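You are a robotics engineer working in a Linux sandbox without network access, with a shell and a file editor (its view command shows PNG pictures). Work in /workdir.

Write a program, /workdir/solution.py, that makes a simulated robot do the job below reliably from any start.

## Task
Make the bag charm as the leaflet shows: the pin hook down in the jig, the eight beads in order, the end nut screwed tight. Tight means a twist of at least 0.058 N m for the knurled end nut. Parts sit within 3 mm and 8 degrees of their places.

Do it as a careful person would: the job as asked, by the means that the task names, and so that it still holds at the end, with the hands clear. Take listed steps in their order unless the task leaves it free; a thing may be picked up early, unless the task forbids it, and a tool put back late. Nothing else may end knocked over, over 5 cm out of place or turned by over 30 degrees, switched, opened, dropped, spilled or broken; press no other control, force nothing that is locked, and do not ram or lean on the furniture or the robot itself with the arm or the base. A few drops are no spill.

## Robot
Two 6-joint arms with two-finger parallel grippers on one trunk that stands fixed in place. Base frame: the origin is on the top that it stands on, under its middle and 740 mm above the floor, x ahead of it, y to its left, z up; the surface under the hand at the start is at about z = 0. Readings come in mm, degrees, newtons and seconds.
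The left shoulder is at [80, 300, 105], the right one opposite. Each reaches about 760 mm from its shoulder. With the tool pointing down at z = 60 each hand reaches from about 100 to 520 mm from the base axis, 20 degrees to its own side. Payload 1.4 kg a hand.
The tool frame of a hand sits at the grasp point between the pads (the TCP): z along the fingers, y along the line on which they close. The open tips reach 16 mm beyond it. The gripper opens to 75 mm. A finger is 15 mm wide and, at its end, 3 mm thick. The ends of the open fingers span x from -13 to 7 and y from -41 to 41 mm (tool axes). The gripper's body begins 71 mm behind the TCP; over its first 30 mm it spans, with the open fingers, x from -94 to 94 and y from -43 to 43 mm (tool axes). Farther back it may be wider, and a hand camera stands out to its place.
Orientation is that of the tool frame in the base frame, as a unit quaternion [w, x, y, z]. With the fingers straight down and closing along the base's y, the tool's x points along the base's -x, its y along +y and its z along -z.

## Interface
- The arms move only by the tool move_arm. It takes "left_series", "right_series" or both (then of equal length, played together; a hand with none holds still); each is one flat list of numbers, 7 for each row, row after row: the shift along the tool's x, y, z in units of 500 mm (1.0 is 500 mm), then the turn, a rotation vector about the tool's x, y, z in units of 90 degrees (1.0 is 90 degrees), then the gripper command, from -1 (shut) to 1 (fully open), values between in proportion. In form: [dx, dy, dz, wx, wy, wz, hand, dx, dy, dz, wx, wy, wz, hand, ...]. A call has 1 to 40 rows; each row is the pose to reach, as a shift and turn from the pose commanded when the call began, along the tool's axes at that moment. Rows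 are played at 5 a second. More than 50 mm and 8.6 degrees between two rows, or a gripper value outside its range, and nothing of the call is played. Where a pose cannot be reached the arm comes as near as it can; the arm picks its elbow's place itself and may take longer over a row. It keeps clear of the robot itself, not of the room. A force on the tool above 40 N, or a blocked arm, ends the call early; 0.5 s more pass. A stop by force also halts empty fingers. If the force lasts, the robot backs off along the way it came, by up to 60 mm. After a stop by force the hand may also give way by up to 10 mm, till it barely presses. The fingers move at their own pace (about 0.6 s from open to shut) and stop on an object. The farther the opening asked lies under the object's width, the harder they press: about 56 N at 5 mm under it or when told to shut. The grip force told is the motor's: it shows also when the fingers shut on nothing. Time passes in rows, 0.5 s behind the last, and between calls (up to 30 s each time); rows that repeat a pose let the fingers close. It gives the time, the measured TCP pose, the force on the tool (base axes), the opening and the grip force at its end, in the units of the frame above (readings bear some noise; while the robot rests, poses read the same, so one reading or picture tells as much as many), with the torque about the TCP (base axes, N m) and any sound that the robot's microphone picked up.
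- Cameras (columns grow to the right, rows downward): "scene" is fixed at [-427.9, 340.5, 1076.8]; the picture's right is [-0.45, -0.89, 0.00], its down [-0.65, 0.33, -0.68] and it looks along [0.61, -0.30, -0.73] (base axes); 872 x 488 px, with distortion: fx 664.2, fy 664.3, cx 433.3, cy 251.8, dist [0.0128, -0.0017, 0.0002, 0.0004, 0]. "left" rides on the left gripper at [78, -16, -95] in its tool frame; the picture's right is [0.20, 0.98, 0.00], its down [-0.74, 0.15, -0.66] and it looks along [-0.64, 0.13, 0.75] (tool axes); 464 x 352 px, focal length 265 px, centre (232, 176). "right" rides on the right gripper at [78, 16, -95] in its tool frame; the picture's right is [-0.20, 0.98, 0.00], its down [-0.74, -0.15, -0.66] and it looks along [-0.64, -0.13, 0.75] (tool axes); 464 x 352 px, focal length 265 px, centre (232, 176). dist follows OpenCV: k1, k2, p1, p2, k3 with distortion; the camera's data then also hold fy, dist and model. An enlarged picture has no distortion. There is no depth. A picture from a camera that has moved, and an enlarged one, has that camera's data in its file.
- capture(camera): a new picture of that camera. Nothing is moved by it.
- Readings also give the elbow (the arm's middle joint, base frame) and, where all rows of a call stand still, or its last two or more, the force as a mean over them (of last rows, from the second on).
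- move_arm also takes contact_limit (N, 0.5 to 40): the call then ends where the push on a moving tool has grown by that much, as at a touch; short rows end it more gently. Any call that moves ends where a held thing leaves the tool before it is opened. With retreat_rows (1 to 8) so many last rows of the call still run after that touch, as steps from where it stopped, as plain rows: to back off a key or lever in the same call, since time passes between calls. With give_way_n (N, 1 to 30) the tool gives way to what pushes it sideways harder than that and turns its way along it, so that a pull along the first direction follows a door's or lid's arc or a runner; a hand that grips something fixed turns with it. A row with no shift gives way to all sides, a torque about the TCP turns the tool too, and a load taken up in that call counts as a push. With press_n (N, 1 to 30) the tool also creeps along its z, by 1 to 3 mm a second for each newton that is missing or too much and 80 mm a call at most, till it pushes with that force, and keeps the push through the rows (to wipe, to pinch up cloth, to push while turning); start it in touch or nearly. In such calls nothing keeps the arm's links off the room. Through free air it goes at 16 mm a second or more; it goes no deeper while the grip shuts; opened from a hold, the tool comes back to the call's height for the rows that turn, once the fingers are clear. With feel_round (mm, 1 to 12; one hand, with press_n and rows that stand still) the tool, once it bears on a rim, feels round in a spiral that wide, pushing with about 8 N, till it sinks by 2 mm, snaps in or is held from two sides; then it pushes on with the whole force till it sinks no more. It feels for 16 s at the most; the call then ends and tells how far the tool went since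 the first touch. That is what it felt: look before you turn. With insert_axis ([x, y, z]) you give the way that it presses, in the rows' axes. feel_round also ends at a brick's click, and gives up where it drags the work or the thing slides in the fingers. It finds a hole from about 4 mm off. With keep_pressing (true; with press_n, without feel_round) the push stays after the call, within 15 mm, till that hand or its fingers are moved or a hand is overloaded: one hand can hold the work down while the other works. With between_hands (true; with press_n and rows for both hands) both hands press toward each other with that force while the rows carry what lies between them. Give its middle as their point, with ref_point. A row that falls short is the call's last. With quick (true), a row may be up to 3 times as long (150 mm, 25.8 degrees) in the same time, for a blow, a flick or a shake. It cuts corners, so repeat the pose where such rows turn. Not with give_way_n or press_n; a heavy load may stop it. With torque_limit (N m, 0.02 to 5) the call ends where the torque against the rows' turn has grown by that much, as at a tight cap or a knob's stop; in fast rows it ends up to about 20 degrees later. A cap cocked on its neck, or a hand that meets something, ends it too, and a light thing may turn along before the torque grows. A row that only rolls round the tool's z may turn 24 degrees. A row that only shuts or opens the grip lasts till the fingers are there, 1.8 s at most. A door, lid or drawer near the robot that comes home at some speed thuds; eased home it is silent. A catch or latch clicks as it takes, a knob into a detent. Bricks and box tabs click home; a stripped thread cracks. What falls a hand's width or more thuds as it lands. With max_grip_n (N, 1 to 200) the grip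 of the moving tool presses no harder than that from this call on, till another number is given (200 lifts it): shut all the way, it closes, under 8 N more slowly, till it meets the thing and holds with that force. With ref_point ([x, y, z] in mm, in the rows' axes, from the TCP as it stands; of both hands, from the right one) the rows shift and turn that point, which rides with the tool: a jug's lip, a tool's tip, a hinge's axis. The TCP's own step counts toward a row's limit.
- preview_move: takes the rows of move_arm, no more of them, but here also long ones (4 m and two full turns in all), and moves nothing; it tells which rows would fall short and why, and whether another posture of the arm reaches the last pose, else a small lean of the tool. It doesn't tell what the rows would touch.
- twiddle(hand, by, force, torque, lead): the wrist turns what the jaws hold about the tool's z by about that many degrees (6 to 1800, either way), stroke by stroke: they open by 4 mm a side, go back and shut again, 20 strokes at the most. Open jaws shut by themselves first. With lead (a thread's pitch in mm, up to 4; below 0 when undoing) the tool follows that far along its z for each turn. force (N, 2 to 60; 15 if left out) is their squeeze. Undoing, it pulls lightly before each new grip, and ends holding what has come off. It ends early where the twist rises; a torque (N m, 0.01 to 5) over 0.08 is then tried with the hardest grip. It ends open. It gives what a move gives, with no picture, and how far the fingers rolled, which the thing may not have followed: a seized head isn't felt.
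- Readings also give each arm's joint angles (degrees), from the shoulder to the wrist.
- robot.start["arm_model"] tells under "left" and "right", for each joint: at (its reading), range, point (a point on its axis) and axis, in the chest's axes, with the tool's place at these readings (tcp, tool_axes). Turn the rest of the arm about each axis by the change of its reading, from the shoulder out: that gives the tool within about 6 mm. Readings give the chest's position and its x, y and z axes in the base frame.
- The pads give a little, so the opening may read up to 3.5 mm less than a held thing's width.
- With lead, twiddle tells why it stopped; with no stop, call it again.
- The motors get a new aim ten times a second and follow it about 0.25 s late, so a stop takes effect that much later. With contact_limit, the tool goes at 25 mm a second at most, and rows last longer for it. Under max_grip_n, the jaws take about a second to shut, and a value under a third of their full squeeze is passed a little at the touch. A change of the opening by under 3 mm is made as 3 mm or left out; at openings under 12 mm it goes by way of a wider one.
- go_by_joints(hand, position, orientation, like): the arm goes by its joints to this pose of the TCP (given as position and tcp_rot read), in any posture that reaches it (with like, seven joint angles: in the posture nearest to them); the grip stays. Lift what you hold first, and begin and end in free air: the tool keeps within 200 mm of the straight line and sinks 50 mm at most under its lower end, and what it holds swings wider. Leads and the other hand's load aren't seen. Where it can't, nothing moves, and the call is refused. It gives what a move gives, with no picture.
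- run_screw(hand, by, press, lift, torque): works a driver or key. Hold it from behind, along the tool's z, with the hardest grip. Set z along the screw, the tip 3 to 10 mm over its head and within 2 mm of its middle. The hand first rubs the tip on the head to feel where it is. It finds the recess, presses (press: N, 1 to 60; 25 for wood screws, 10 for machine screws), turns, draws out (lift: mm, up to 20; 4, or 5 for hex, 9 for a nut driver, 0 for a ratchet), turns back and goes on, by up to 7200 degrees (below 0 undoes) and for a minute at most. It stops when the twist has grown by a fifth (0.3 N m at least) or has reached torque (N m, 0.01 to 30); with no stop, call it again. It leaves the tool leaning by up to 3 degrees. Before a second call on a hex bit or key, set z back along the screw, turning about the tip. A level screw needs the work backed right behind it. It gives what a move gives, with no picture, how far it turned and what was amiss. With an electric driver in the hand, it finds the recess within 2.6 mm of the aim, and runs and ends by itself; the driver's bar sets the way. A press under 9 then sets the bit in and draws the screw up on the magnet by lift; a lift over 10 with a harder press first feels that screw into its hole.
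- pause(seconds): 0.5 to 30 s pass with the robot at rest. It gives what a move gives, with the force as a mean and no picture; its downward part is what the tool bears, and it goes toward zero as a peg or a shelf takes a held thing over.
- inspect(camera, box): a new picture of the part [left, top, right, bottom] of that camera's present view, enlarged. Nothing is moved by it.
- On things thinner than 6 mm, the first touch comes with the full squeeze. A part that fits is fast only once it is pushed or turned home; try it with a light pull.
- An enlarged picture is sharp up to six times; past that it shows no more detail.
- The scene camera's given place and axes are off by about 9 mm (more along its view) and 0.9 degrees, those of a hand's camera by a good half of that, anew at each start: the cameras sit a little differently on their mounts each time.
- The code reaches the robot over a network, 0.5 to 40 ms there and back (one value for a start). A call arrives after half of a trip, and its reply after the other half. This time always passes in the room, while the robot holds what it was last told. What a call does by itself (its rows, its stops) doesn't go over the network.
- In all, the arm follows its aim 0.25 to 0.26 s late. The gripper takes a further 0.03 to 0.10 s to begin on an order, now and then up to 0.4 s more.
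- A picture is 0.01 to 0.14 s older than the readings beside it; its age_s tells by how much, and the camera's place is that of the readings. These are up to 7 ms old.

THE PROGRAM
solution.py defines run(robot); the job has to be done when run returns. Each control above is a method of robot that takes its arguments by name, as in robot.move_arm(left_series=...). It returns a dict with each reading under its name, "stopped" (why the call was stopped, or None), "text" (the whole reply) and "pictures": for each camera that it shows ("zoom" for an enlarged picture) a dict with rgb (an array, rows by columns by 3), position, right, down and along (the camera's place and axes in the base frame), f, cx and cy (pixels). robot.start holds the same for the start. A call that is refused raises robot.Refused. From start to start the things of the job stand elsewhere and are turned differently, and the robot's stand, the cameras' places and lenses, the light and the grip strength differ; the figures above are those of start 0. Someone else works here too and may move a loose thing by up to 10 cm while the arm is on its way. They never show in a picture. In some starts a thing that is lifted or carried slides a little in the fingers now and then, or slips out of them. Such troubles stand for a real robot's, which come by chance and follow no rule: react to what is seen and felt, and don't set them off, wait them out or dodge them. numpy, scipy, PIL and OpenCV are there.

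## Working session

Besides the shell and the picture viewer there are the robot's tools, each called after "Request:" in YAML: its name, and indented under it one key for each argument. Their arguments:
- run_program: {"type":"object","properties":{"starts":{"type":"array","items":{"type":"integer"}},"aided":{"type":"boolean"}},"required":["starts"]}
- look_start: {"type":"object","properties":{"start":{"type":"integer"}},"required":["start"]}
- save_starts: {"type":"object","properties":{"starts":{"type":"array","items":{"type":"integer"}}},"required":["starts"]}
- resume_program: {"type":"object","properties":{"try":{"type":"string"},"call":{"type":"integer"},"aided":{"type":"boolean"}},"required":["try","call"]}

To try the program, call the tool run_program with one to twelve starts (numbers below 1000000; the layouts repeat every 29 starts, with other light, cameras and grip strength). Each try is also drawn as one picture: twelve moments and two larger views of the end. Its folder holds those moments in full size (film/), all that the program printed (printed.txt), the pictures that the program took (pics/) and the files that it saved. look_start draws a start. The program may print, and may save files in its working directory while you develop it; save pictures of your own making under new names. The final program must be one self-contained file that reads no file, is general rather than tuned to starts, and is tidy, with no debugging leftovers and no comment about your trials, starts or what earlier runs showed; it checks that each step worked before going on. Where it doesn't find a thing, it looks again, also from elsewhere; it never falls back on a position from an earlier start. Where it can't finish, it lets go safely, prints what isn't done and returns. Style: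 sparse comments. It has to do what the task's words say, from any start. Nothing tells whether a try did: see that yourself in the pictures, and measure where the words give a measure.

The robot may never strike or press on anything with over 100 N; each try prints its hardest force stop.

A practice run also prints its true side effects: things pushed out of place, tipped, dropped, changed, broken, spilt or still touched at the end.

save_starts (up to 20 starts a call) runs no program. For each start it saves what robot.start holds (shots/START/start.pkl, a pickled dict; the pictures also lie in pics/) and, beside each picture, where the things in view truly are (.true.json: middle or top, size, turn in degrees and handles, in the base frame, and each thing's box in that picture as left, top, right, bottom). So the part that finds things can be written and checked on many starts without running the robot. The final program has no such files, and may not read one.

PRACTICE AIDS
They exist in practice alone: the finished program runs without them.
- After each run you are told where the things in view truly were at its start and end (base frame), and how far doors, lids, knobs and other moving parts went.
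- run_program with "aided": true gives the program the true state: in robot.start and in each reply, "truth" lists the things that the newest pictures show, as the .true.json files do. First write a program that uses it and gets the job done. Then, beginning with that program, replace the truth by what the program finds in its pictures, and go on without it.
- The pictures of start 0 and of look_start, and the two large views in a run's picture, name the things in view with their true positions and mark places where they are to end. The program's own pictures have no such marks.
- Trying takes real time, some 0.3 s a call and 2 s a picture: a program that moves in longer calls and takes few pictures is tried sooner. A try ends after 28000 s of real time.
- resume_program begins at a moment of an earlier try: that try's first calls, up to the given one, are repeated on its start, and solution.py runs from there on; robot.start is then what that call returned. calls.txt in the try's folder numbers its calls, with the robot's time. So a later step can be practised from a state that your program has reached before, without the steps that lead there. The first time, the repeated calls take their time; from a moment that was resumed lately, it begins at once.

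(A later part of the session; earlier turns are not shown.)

Request:
run_program:
  starts: [8]
  aided: true

```text
start 8: the program ran to its end; ended at 8 s after 503 calls; force stops 0; side effects: none; picture: runs/031_start8/film.png
truly, at the start (base frame, mm): charm pin middle [328.0, -303.0, 22.0], turned 0.0 degrees; gold disc bead middle [304.0, -134.0, 5.0], turned 22.0 degrees; teal barrel bead middle [251.0, -154.0, 10.0], turned -70.0 degrees; white round bead middle [389.0, 20.0, 9.0], turned -146.0 degrees; large orange bead middle [91.0, -158.0, 12.0], turned 115.0 degrees; white round bead middle [101.0, -88.0, 9.0], turned -111.0 degrees; purple cube bead middle [90.0, -44.0, 9.0], turned 175.0 degrees; teal barrel bead middle [107.0, 33.0, 10.0], turned -175.0 degrees; gold disc bead middle [366.0, -118.0, 5.0], turned 90.0 degrees; knurled end nut middle [22.0, -197.0, 8.0], turned 11.0 degrees; pin rest middle [329.0, -306.0, 13.0], turned -90.0 degrees; leaflet middle [550.0, -214.0, 133.0], turned -94.0 degrees; pink round bead middle [235.0, -290.0, 19.0], turned -90.0 degrees; bead board middle [205.0, -290.0, 8.0], turned -90.0 degrees; sealed bead jar middle [630.0, 290.0, 40.0], turned -81.0 degrees; green cube bead middle [235.0, 145.0, 19.0], turned -90.0 degrees
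truly, at the end (base frame, mm): charm pin middle [328.0, -303.0, 22.0], turned 0.0 degrees; gold disc bead middle [304.0, -134.0, 5.0], turned 22.0 degrees; teal barrel bead middle [251.0, -154.0, 10.0], turned -70.0 degrees; large orange bead middle [91.0, -158.0, 12.0], turned 115.0 degrees; white round bead middle [101.0, -88.0, 9.0], turned -111.0 degrees; purple cube bead middle [90.0, -44.0, 9.0], turned 175.0 degrees; teal barrel bead middle [107.0, 33.0, 10.0], turned -175.0 degrees; gold disc bead middle [366.0, -118.0, 5.0], turned 90.0 degrees; knurled end nut middle [22.0, -197.0, 8.0], turned 11.0 degrees; pink round bead middle [235.0, -290.0, 19.0], turned -90.0 degrees; bead board middle [205.0, -290.0, 8.0], turned -90.0 degrees; pin rest middle [329.0, -306.0, 13.0], turned -90.0 degrees; bead board middle [205.0, 90.0, 8.0], turned -90.0 degrees
```

```bash
cd /workdir && ls && wc -l src/*.py
```

```text
__pycache__
build.sh
out.txt
pics
runs
shots
solution.py
src
start0
tile.py
tmp
   186 src/arm.py
   125 src/calib.py
   105 src/dev.py
    37 src/devlib.py
    48 src/exp1.py
    29 src/exp10.py
    39 src/exp11.py
    32 src/exp12.py
    26 src/exp13.py
    14 src/exp14.py
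    22 src/exp15.py
    23 src/exp2.py
    37 src/exp3.py
    24 src/exp4.py
    26 src/exp5.py
    24 src/exp6.py
    16 src/exp7.py
    25 src/exp8.py
    38 src/exp9.py
   283 src/find.py
    42 src/full.py
   663 src/job.py
   156 src/kin.py
    91 src/kin0.py
   250 src/plan.py
   310 src/scene.py
   317 src/shapes.py
   127 src/survey.py
   272 src/vision.py
    85 src/world.py
  3472 total
```

```bash
cd /workdir && cat src/exp15.py && cat build.sh && cat src/dev.py | head -150
```

```text
def run(robot):
    b=Bench(robot); out=open('out.txt','w')
    b.leaflet=(np.array([700.,0,0]),-np.pi/2); b.leaflet_doubt=10; b.clutter=np.full(Mosaic.SHAPE,500.,np.float32)
    for a in b.arms.values(): b.park(a)
    res=[]
    for name,c,w in (('nut',[22,-197,7.6],15),('cube',[52,72,8.5],19),('ball',[55,-7.5,9],20),('gold',[126,272,4.5],18)):
        for arm in b.arms.values():
            heading,tilt,roll=grid(np.arange(0,360,10)*DEG,np.arange(-60,61,7.5)*DEG,np.array([0,-20,20])*DEG)
            R=orient(heading,tilt)@spin(0,roll); p=np.array(c)-R@np.array([1.0,0,13.5])
            q,room=arm.reach(p,R); k=np.flatnonzero(room>3)
            if not len(k): continue
            C,r=arm_spheres(*arm.links(q[k]),hand_spheres(arm.side,w+8))
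            gap=np.minimum((to_feet(C[:,:-3])-r[:-3]).min(1)+5,(C[:,:-3,2]-r[:-3]).min(1)); k,gap=k[gap>0],gap[gap>0]
            lw=leeway(arm,q[k]); order=np.argsort(-lw)[:170]
            for i,g,l in zip(k[order],gap[order],lw[order]):
                J=arm.reach(p[i]-np.array([[70],[40],[15],[0]])*R[i,:,2]+np.array([[40],[0],[0],[0]])*UP,R[i])[0]
                lead=np.linspace(arm.aimed_joints,J[0],8)[1:-1]
                t=robot.preview_move(**arm.rows(np.r_[lead,J],w+7))['text']
                res.append((name,arm.side,heading[i]/DEG,tilt[i]/DEG,roll[i]/DEG,g,l,q[i],t))
    import pickle; pickle.dump(res,open('res.pkl','wb'))
#!/bin/bash
# build.sh out extra...
out=$1; shift
cat $(for m in kin world arm vision shapes calib scene survey find plan job; do [ -f src/$m.py ] && echo src/$m.py; done) "$@" > $out


# ---- development helpers
import pickle, time, traceback, base64, zlib, sys, os
np.set_printoptions(precision=2, suppress=True, linewidth=200)
LOG = []
OUT = open('out.txt', 'w', buffering=1)
T0 = time.time()
CALLS = [0]
def say(*a): print('%4.0f c%d' % (time.time() - T0, CALLS[0]), *a, file=OUT)
def caller(skip=('make_view', 'logged_view', 'zoom', 'close_up', 'capture', '<listcomp>', '<genexpr>', 'caller')):
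    f = sys._getframe(1)
    while f.f_code.co_name in skip: f = f.f_back
    return f.f_code.co_name
_make_view = Bench.make_view
def logged_view(self, camera, picture):
    v = _make_view(self, camera, picture); tag = caller()
    v.entry = dict(tag=tag, side=v.camera.side, png=cv2.imencode('.jpg' if tag == 'gather_views' else '.png', v.rgb)[1], f=v.f, centre=v.centre, joints=v.joints, table=v.table, call=CALLS[0],
                   hands=[(a.side, q, o) for a, q, o in v.hands], marks={}, n=len(LOG))
    LOG.append(v.entry); return v
Bench.make_view = logged_view
def mark(views, shape, fit):
    for v in views:
        if hasattr(v, 'entry'):
            uv = seen_edges(v, shape, fit.pose)[1]; old = v.entry['marks'].get(id(shape))
            if old is None or len(views) > 1 or fit.evidence >= old[2]: v.entry['marks'][id(shape)] = (uv.astype(np.float32), fit.score, fit.evidence if len(views) == 1 else 1e9)
_fit = Fit.__init__
def logged_fit(self, views, shape, *a, **k):
    _fit(self, views, shape, *a, **k); mark(views, shape, self)
Fit.__init__ = logged_fit
def state(b):
    return dict(errors=[c.errors for c in b.cameras], leaflet=b.leaflet, doubt=b.leaflet_doubt, boards=b.boards, jig=b.jig, rest=b.rest, more=dict(clutter=b.clutter, tight=b.tight), tables=b.tables,
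                parts=[(p.kind.name, p.p, p.R) for p in b.parts], flags=[{k: v for k, v in vars(p).items() if k not in ('kind', 'p', 'R')} for p in b.parts],
                pin=None if b.pin is None else b.pin.pose, pinflags=None if b.pin is None else {k: v for k, v in vars(b.pin).items() if k not in ('kind', 'p', 'R')},
                arms={s: (a.aim, a.grip, a.reading and {k: v for k, v in a.reading.items() if k not in ('pictures', 'truth')}) for s, a in b.arms.items()}, call=CALLS[0])
POINTS = []
def checkpoint(b, name): POINTS.append((name, pickle.loads(pickle.dumps(state(b))))); say('checkpoint', name)
def dump(b, **k):
    pickle.dump(dict(log=LOG, start={k: v for k, v in b.robot.start.items() if k != 'truth'}, state=state(b), points=POINTS, **k), open('log.pkl', 'wb'))
TRUTH = []
class Proxy:
    def __init__(self, robot, start=None):
        self.real, self.start, self.Refused = robot, start or robot.start, robot.Refused
    def __getattr__(self, name):
        def call(**k):
            CALLS[0] += 1
            r = getattr(self.real, name)(**k)
            if r.get('truth'): TRUTH[:] = r['truth']
            odd = [l for l in r.get('text', '').split('\n') if l.strip() and not l.startswith(('time', 'left_', 'right_', 'chest', 'left joints', 'right joints'))]
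            if odd and name not in ('inspect', 'capture', 'preview_move'):
                say('   TEXT', name, ' | '.join(odd)[:500])
                if 'left_position' in r and ('reach' in r['text'] or 'leant' in r['text']): say('     AT', [(s, r[s + '_position'], r[s + '_tcp_rot']) for s in SIDE])
            return r
        return call
def brief(x):
    if isinstance(x, Part): return '%s@%s z%s' % (x.kind.name if x.kind else 'pin', x.p.round(1), x.R[:, 2].round(2))
    if isinstance(x, Kind): return x.name
    if isinstance(x, Arm): return x.side
    if isinstance(x, Fit): return 'fit(%s z%s s%.2f e%.0f sh%.2f)' % (x.p.round(1), x.R[:, 2].round(2), x.score, x.evidence, x.shown)
    if isinstance(x, View): return 'v%d' % x.entry['n'] if hasattr(x, 'entry') else 'view'
    if isinstance(x, np.ndarray): return str(x.round(2)) if x.size < 8 else 'arr'
    if isinstance(x, (str, bool, int, type(None))): return str(x)
    if isinstance(x, float): return '%.2f' % x
    if isinstance(x, (list, tuple)): return '(' + ','.join(map(brief, x[:4])) + ')' if len(x) < 5 else '[%d]' % len(x)
    if type(x).__name__ == 'Grasp': return 'grasp(%s hp%s axis%s open%.0f)' % (x.arm.side, x.p.round(1), x.R[:, 2].round(2), x.opening)
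    return ''
DEPTH = [0]
def trace_calls(*names):
    def wrap_(fn):
        def traced(*a, **k):
            DEPTH[0] += 1; pad = ' ' * DEPTH[0]; head = fn.__name__ + '(' + ' '.join(filter(None, map(brief, a))) + ')'
            try: r = fn(*a, **k); say(pad + head, '->', brief(r)); return r
            except Trouble as e: say(pad + head, 'TROUBLE', e); raise
            except Exception as e: say(pad + head, 'TROUBLE BUG', traceback.format_exc()[-900:]); raise
            finally: DEPTH[0] -= 1
        return traced
    for n in names:
        if '.' in n: c, m = n.split('.'); setattr(globals()[c], m, wrap_(getattr(globals()[c], m)))
        else: globals()[n] = wrap_(globals()[n])
STRAYS = []
_play = Arm.play
def logged_play(self, joints, *a, **k):
    why = _play(self, joints, *a, **k); p, R = self.read_pose()
    off, ang = norm(p - self.aim[0]), norm(rotvec(R.T @ self.aim[1])) / DEG
    if (off > 8 or ang > 2.5) and STRAYS.append(0) is None and len(STRAYS) < 12: say('   STRAYED %s %.1f mm %.1f deg rows %d' % (self.side, off, ang, len(joints)), self.joints / DEG, self.aimed_joints / DEG)
    return why
Arm.play = logged_play
def restore(b, S):
    for c, e in zip(b.cameras, S['errors']): c.errors = e
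    b.leaflet, b.leaflet_doubt, b.boards, b.jig, b.rest, b.tables = [S[k] for k in ('leaflet', 'doubt', 'boards', 'jig', 'rest', 'tables')]
    b.parts = [Part(KINDS[k], (p, R)) for k, p, R in S['parts']]
    for p, f in zip(b.parts, S['flags']): vars(p).update(f)
    b.pin = None if S['pin'] is None else Pin(S['pin'])
    if b.pin: vars(b.pin).update(S['pinflags'])
    for s, a in b.arms.items(): a.aim, a.grip, a.reading = S['arms'][s]
    vars(b).update(S.get('more', {}))
def dev_bench(robot):
    if 'RESUME' not in globals(): return Bench(Proxy(robot))
    D = pickle.loads(zlib.decompress(base64.b64decode(RESUME)))
    for p in D['start']['pictures'].values(): p['rgb'] = np.zeros(p['rgb'], np.uint8)
    b = Bench(Proxy(robot, D['start'])); restore(b, D['state']); CALLS[0] = D['state']['call']
    for a in b.arms.values():
        a.reading = robot.start if 'left_position' in robot.start else a.reading
        if a.strayed(6): a.aim = a.read_pose()
    return b
```

```bash
cd /workdir && cat src/kin.py src/world.py src/arm.py
```

```text
"""Makes the beaded bag charm: pin into the jig, eight beads in order, end nut tight.

Lengths are in mm and angles in radians, unless a name or a call says degrees.
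"""
import itertools
import re

import cv2
import numpy as np
from scipy import ndimage
from scipy.optimize import least_squares
from scipy.spatial.transform import Rotation

SIDE = {"left": 1, "right": -1}
DOWN = np.diag([-1.0, 1.0, -1.0])
X, Y, UP = np.eye(3)
DEG = np.pi / 180


class Trouble(Exception):
    """A step did not work."""


# ---------------------------------------------------------------- geometry

def spin(axis, angle):
    angle = np.asarray(angle, float)
    i, j = (axis + 1) % 3, (axis + 2) % 3
    R = np.zeros(angle.shape + (3, 3))
    R[..., axis, axis] = 1
    R[..., i, i] = R[..., j, j] = np.cos(angle)
    R[..., j, i] = np.sin(angle)
    R[..., i, j] = -np.sin(angle)
    return R


def norm(v):
    return np.linalg.norm(v, axis=-1)


def unit(v):
    v = np.asarray(v, float)
    return v / np.maximum(norm(v), 1e-9)[..., None]


def turn(vector):
    return Rotation.from_rotvec(vector).as_matrix()


def rotvec(R):
    return Rotation.from_matrix(R).as_rotvec()


def across(v, direction):
    return v - (v @ direction) * direction


def meeting_point(eyes, rays):
    flat = [np.eye(3) - np.outer(ray, ray) for ray in rays]
    return np.linalg.solve(sum(flat), sum(P @ eye for P, eye in zip(flat, eyes)))


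def wrap(angle, period=2 * np.pi):
    return (angle + period / 2) % period - period / 2


def bearing(v):
    return np.arctan2(v[..., 1], v[..., 0])


def angle_between(a, b):
    return np.arccos(np.clip(np.sum(unit(a) * unit(b), -1), -1, 1))


def axes_along(z):
    """The least turn that brings the vertical to z."""
    axis = np.cross(UP, z)
    return turn((unit(axis) if norm(axis) > 1e-9 else X) * angle_between(UP, z))


def orient(heading, tilt):
    """Tool axes: the closing line level, the fingers leaning ahead by tilt."""
    return spin(2, heading) @ spin(1, -np.asarray(tilt)) @ DOWN


def grid(*ranges):
    return [g.ravel() for g in np.meshgrid(*ranges, indexing="ij")]


# -------------------------------------------------------------- kinematics

UPPER_ARM = np.array([0, 0, 264.0])
FOREARM = np.array([245.0, 0, 60])
WRIST = np.array([0, 0, -74.0])
HAND = np.array([-44, 0, -166.3])


def shoulder(side):
    return np.array([60.0, 300.0 * SIDE[side], 105.0])


def chain(side, q):
    """Shoulder, elbow, wrist, wrist centre and TCP, and the tool's axes."""
    q = np.moveaxis(np.asarray(q, float), -1, 0)
    R = spin(2, q[0])
    points = [shoulder(side) + R @ (20 * X)]
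    for pitch, link in ((q[1], UPPER_ARM), (q[2] - np.pi / 2, FOREARM), (q[3] - np.pi / 2, WRIST)):
        R = R @ spin(1, pitch)
        points.append(points[-1] + R @ link)
    R = R @ spin(0, -q[4]) @ spin(2, -q[5])
    points.append(points[-1] + R @ HAND)
    return np.stack(points, -2), R @ DOWN


def fk(side, q):
    points, R = chain(side, q)
    return points[..., 4, :], R


def ik(side, p, R):
    """Joint angles for a pose, and their least distance from a limit in degrees."""
    R = R @ DOWN
    c = p - R @ HAND - shoulder(side)
    yaw = bearing(c)
    M = spin(2, -yaw) @ R
    pitch = np.arctan2(M[..., 0, 2], M[..., 2, 2])
    x = norm(c[..., :2]) - 20 - WRIST[2] * np.sin(pitch)
    z = c[..., 2] - WRIST[2] * np.cos(pitch)
    upper, fore = norm(UPPER_ARM), norm(FOREARM)
    stretch = (x * x + z * z - upper ** 2 - fore ** 2) / (2 * upper * fore)
    bend = np.arccos(np.clip(stretch, -1, 1))
    lean = np.arctan2(x, z) - np.arctan2(fore * np.sin(bend), upper + fore * np.cos(bend))
    elbow = bend + np.arctan2(FOREARM[2], FOREARM[0])
    q = np.stack([yaw, lean, elbow, pitch + np.pi - lean - elbow,
                  np.arcsin(np.clip(M[..., 1, 2], -1, 1)), -np.arctan2(M[..., 1, 0], M[..., 1, 1])], -1)
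    return q, joint_room(q)


def joint_room(q):
    low, high = np.array([[-148, -88, 24, -88, -88, -118], [148, 118, 175, 88, 88, 118]])
    return np.minimum(q / DEG - low, high - q / DEG).min(-1)


def gravity_load(side, q):
    """Rough torque of the arm's weight about each joint, in N m."""
    points, R = chain(side, q)
    q = np.asarray(q)
    across = spin(2, q[..., 0]) @ Y
    wrist_axis = -spin(2, q[..., 0]) @ spin(1, q[..., 1:4].sum(-1) - np.pi) @ X
    axes = [across, across, across, wrist_axis, R[..., 2]]
    P = np.moveaxis(points, -2, 0)
    masses = [(1.4, (P[0] + P[1]) / 2), (1.0, (P[1] + P[2]) / 2), (0.45, (P[2] + P[3]) / 2),
              (0.4, P[3] + R @ [0, 0, 20]), (0.6, P[3] + R @ [8, 0, 90])]
    load = [sum(m * np.sum(np.cross(c - P[min(j, 3)], -UP) * axes[j], -1) for m, c in masses[j:])
            for j in range(5)]
    return 9.81e-3 * np.stack([0 * load[0]] + load, -1)


# --------------------------------------------------------------- obstacles

LEAFLET_WIDTH, LEAFLET_LENGTH, LEAFLET_LEAN = 420.0, 297.0, 27 * DEG
# the camera mast and the arms' feet, as rods with a radius
POSTS = [(0 * UP, 40 * UP, 52), (0 * UP, np.array([-90.0, 0, 700]), 36)]
POSTS += [(shoulder(side) * [1, 1, 0], shoulder(side), 48) for side in SIDE]


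def hand_spheres(side, opening):
    """The gripper as rows of x, y, z and radius in the tool's axes."""
    finger = [(14.4, (-3.5, 0.5, 4.4), 1.6), (10, (-7, -1, 4.6), 1.9), (5, (-11.5, -3.5, 4.6), 2.2),
              (-1, (-16, -6, 4.3), 2.6), (-8, (-20, -8, 3.5), 3.5), (-17, (-23, -10, 2), 6),
              (-30, (-30, -15, 0), 9), (-48, (-44, -23, -2), 13), (-64, (-84, -63, -33, -3), 13)]
    rows = [(x, s * (opening / 2 + r), z, r) for z, xs, r in finger for x in xs for s in (-1, 1)]
    rows += [(x, y, -86, 19) for x in (-77, -55, -33, -11) for y in (-26, 0, 26)]
    rows += [(-44, 0, -120, 34), (-44, 0, -166, 42), (85, -17 * SIDE[side], -104, 17),
             (50, -11 * SIDE[side], -110, 11), (15, -7 * SIDE[side], -115, 11)]
    return np.array(rows, float)


def arm_spheres(points, R, hand):
    """Centres and radii of spheres that cover an arm: the hand's, those of the wrist's motor, and ten on the links."""
    upper, fore, wrist = np.moveaxis(np.diff(points[..., :4, None, :], axis=-3), -3, 0)
    outward = unit(np.cross(wrist, np.cross(upper, fore)))
    centres = [points[..., 4:, :] + hand[:, :3] @ np.swapaxes(R, -1, -2),
               points[..., 3:4, :] + np.array([[42], [72]]) * outward - 0.05 * wrist]
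    radii = [hand[:, 3], [34, 34]]
    for link, shares, radius in ((2, (0, 0.5), 44), (1, (0, 0.2, 0.4, 0.6, 0.8), 44), (0, (0.3, 0.55, 0.8), 38)):
        a, b = points[..., link:link + 1, :], points[..., link + 1:link + 2, :]
        centres.append(a + np.array(shares)[:, None] * (b - a))
        radii.append([radius] * len(shares))
    return np.concatenate(centres, -2), np.concatenate(radii)


def to_box(points, centre, yaw, half):
    d = np.abs((points - centre) @ spin(2, yaw)) - half
    return norm(np.maximum(d, 0)) + np.minimum(d.max(-1), 0)


def to_rod(points, a, b, radius):
    along = np.clip((points - a) @ (b - a) / max((b - a) @ (b - a), 1e-9), 0, 1)
    return norm(points - a - along[..., None] * (b - a)) - radius


def to_feet(points):
    plates = [to_box(points, shoulder(side) * [1, 1, 0], 0.0, np.array([37, 102, 20])) for side in SIDE]
    return np.min(plates + [to_rod(points, *post) for post in POSTS], 0)


def to_leaflet(points, foot, yaw):
    """The leaflet's lower edge runs along its x through foot; it leans back toward its y."""
    x, y, z = np.moveaxis((points - foot) @ spin(2, yaw), -1, 0)
    d = np.stack([z * np.sin(LEAFLET_LEAN) - y * np.cos(LEAFLET_LEAN), np.abs(x) - LEAFLET_WIDTH / 2,
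                  z - LEAFLET_LENGTH * np.cos(LEAFLET_LEAN)], -1)
    return norm(np.maximum(d, 0)) + np.minimum(d.max(-1), 0)


def find_path(start, goal, clearance, margin):
    """Joint-space corners of a short way that keeps the margin, except near its ends."""
    ends = clearance(np.array([start, goal])) - 1.0

    def clear(a, b):
        q = np.linspace(a, b, int(np.abs(b - a).sum() / (3 * DEG)) + 2)
        allowed = np.minimum(ends[0] + 150 * np.abs(q - start).max(1), ends[1] + 150 * np.abs(q - goal).max(1))
        return np.all(clearance(q) >= np.minimum(margin, allowed))

    def raised(q, by):
        return np.clip(q + by * np.array([0, -1.0, 0.2, 0.3, 0, 0]), [-9, -1.2, 0.6, -1.4, -9, -9], [9, 9, 2.9, 1.4, 9, 9])

    ways = [[]]
    for by in np.array([6, 12, 20, 30, 45]) * DEG:
        ways += [[raised((start + goal) / 2, by)], [raised(start, by), raised(goal, by)]]
    rng = np.random.default_rng(0)
    for spread in np.linspace(10, 45, 300) * DEG:
        vias = np.array([start, goal]) + rng.normal(0, spread, (2, 6)) * [0.6, 1, 1, 1, 0.6, 0.6]
        vias = raised(vias, spread)
        if joint_room(vias).min() > 5:
            ways += [list(vias[:1]), list(vias[1:]), list(vias)]
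    for vias in ways:
        path = [start] + vias + [goal]
        if all(clear(a, b) for a, b in zip(path, path[1:])):
            return path
    raise Trouble("no clear way for the arm")


# -------------------------------------------------------------------- arms

def picture_axes(picture):
    axes = np.array([picture["right"], picture["down"], picture["along"]], float).T
    return Rotation.from_matrix(axes).as_matrix()


class Arm:
    """One arm with its camera. Joint angles are the motors'; poses are true ones, by the calibration."""

    # joint offsets, sag per N m, camera shift and turn, shift and tilt of the arm's foot, wrist play
    USUAL = np.r_[np.array([0, 0.4, 0, 0, 0, 0, 0, 0.03, 0.08, 0.2, 0.6, 0]) * DEG, np.zeros(6), 2.7, 0, 0,
                  np.array([0, -0.9, 0.3]) * DEG]
    SPREAD = np.r_[np.array([1, 0.7, 0.7, 2.8, 1.8, 3, 0.001, 0.06, 0.1, 0.4, 0.6, 0.3]) * DEG, 3.5, 3.5, 9.0,
                   [0.5 * DEG] * 3, 3.5, 3.0, 3.0, np.array([0.35, 0.4, 0.2]) * DEG]

    def __init__(self, robot, side):
        self.robot, self.side = robot, side
        self.errors = self.USUAL.copy()
        self.reading = robot.start
        self.aim = self.read_pose()
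        self.grip, self.load, self.refused = self.opening, np.zeros((0, 4)), []
        picture = robot.start["pictures"][side]
        p, R = self.aim
        self.mount = R.T @ (picture["position"] - p), R.T @ picture_axes(picture)

    @property
    def opening(self):
        return self.reading[self.side + "_opening"]

    def read_pose(self):
        w, *xyz = self.reading[self.side + "_tcp_rot"]
        return np.array(self.reading[self.side + "_position"]), Rotation.from_quat(xyz + [w]).as_matrix()

    @property
    def joints(self):
        return ik(self.side, *self.read_pose())[0]

    @property
    def aimed_joints(self):
        return ik(self.side, *self.aim)[0]

    @property
    def pose(self):
        return self.pose_at(self.joints)

    @property
    def aimed_pose(self):
        return self.pose_at(self.aimed_joints)

    def joint_error(self, q, errors):
        load = gravity_load(self.side, q)
        return errors[:6] + errors[6:12] * load + np.eye(6)[4] * errors[23] * np.tanh(load / 0.1)

    def foot(self, errors):
        place, tilt = shoulder(self.side) * [1, 1, 0], turn([*errors[21:23], 0])
        return place + errors[18:21] + 235 * errors[3] * X - tilt @ place, tilt

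    def links(self, q, errors=None):
        errors = self.errors if errors is None else errors
        points, R = chain(self.side, q + self.joint_error(q, errors))
        shift, tilt = self.foot(errors)
        return shift + points @ tilt.T, tilt @ R

    def pose_at(self, q, errors=None):
        points, R = self.links(q, errors)
        return points[..., 4, :], R

    def reach(self, p, R):
        """Joint angles for a pose, and the room that the motors have left there in degrees."""
        shift, tilt = self.foot(self.errors)
        bent, room = ik(self.side, (p - shift) @ tilt, tilt.T @ R)
        q = bent - self.joint_error(bent - self.joint_error(bent - self.errors[:6], self.errors), self.errors)
        return q, np.minimum(joint_room(q), room + 3)

    def spheres(self, q, opening):
        return arm_spheres(*self.links(q), np.r_[hand_spheres(self.side, opening), self.load])

    def camera_in_tool(self, errors=None):
        errors = self.errors if errors is None else errors
        return self.mount[0] + self.mount[1] @ errors[12:15], self.mount[1] @ turn(errors[15:18])

    def camera_pose(self, q, errors=None):
        p, R = self.pose_at(q, errors)
        shift, axes = self.camera_in_tool(errors)
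        return p + R @ shift, R @ axes

    def picture_joints(self, picture):
        R = picture_axes(picture) @ self.mount[1].T
        return ik(self.side, picture["position"] - R @ self.mount[0], R)[0]

    def rows(self, joints, grip):
        (p, R), (points, axes) = self.aim, fk(self.side, joints)
        rows = np.c_[(points - p) @ R / 500, rotvec(R.T @ axes) / (np.pi / 2),
                     np.full(len(joints), np.clip(grip / 37.5 - 1, -1, 1))]
        return {self.side + "_series": rows.ravel().tolist()}

    def may_pass(self, joints, grip):
        """Whether the robot's own guard lets the arm take all of these joint angles."""
        lead = np.linspace(self.aimed_joints, joints[0], 8)[1:-1]
        text = self.robot.preview_move(**self.rows(np.r_[lead, joints], grip))["text"]
        short = re.search(r"fall short: row ([\d, ]+)", text)
        return not short or int(short[1].split(",")[-1]) <= len(lead)

    def play(self, joints, grip=None, **options):
        """Plays joint angles as rows."""
        self.grip = self.grip if grip is None else grip
        for first in range(0, len(joints), 40):
            part = joints[first:first + 40]
            self.reading = self.robot.move_arm(**self.rows(part, self.grip), **options)
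            self.aim, why, text = fk(self.side, part[-1]), self.reading["stopped"], self.reading["text"]
            if why or (self.strayed(2.5) and "out of reach" in text):
                self.refused.append(part[-1])
                self.aim = self.read_pose()
                raise Trouble(why or "the arm did not get to a pose")

    def strayed(self, by):
        p, R = self.read_pose()
        return norm(p - self.aim[0]) + 150 * norm(rotvec(R.T @ self.aim[1])) > by

    def pace(self, joints, step):
        """Rows along a finely sampled way: even steps, eased at both ends."""
        points, axes = fk(self.side, joints)
        turns = norm(rotvec(np.swapaxes(axes[:-1], 1, 2) @ axes[1:]))
        cost = np.maximum(norm(np.diff(points, axis=0)) / step, turns / min(7.5 * DEG, step * 0.5 * DEG))
        cost = np.r_[0, np.cumsum(cost + 1e-9)]
        count = int(np.ceil(cost[-1])) + 1
        speed = np.ones(count)
        speed[[0, -1]] = 0.5
        at = np.cumsum(speed) / speed.sum() * cost[-1]
        return np.stack([np.interp(at, cost, j) for j in joints.T], 1)

    def follow(self, corners, step=36.0, grip=None):
        corners = [self.aimed_joints] + list(corners)
        fine = np.concatenate([np.linspace(a, b, 40) for a, b in zip(corners, corners[1:])])
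        self.play(self.pace(fine, step), grip)
        if self.strayed(10):
            self.aim = self.read_pose()

    def way_to(self, p, R):
        """The joint angles along a straight way of the aim; None if it leaves the arm's reach."""
        p0, R0 = self.aimed_pose
        share = np.linspace(0, 1, 30)[:, None]
        joints, room = self.reach(p0 + share * (p - p0), R0 @ turn(share * rotvec(R0.T @ R)))
        return None if room.min() < min(0, room[0] - 0.5) else joints

    def line(self, p, R, step=12.0):
        joints = self.way_to(p, R)
        if joints is None:
            raise Trouble("a pose is out of reach")
        self.play(self.pace(joints, step))

    def shift(self, by, swing=(0, 0, 0), step=12.0):
        p, R = self.aimed_pose
        self.line(p + by, turn(swing) @ R, step)

    def back_off(self, by):
        """Draws the hand back along its fingers, or as nearly so as the joints and the robot's guard allow."""
        p, R = self.aimed_pose
        for length, slant in itertools.product((by, by / 2), (0, 0.4, -0.4, 1, -1, 2.5)):
            way = length * unit(slant * np.sign(R[2, 0]) * R[:, 0] - R[:, 2])
            joints = self.way_to(p + way, R)
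            if way[2] > -1 and joints is not None and self.may_pass(joints[4::5], self.grip):
                return self.shift(way)

    def go(self, p, R, tolerance=0.7, tries=3, step=12.0):
        """Moves straight until the pose that is read is the given one."""
        start = self.aimed_pose
        for _ in range(tries):
            self.shift(p - self.pose[0], rotvec(R @ self.pose[1].T), step)
            if self.strayed(30) or "leant on" in self.reading["text"]:
                self.refused.append(self.aimed_joints)
                self.line(*start)
                raise Trouble("the arm is blocked")
            if norm(p - self.pose[0]) < tolerance:
                return

    def set_grip(self, opening, **options):
        self.play(np.array([self.aimed_joints] * 2), opening, **options)

    def twist(self, count):
        """The torque on the tool about the vertical, as a mean of so many readings."""
        readings = [self.reading] + [self.robot.pause(seconds=0.5) for _ in range(count - 1)]
        return np.mean([reading[self.side + "_torque"][2] for reading in readings])
```

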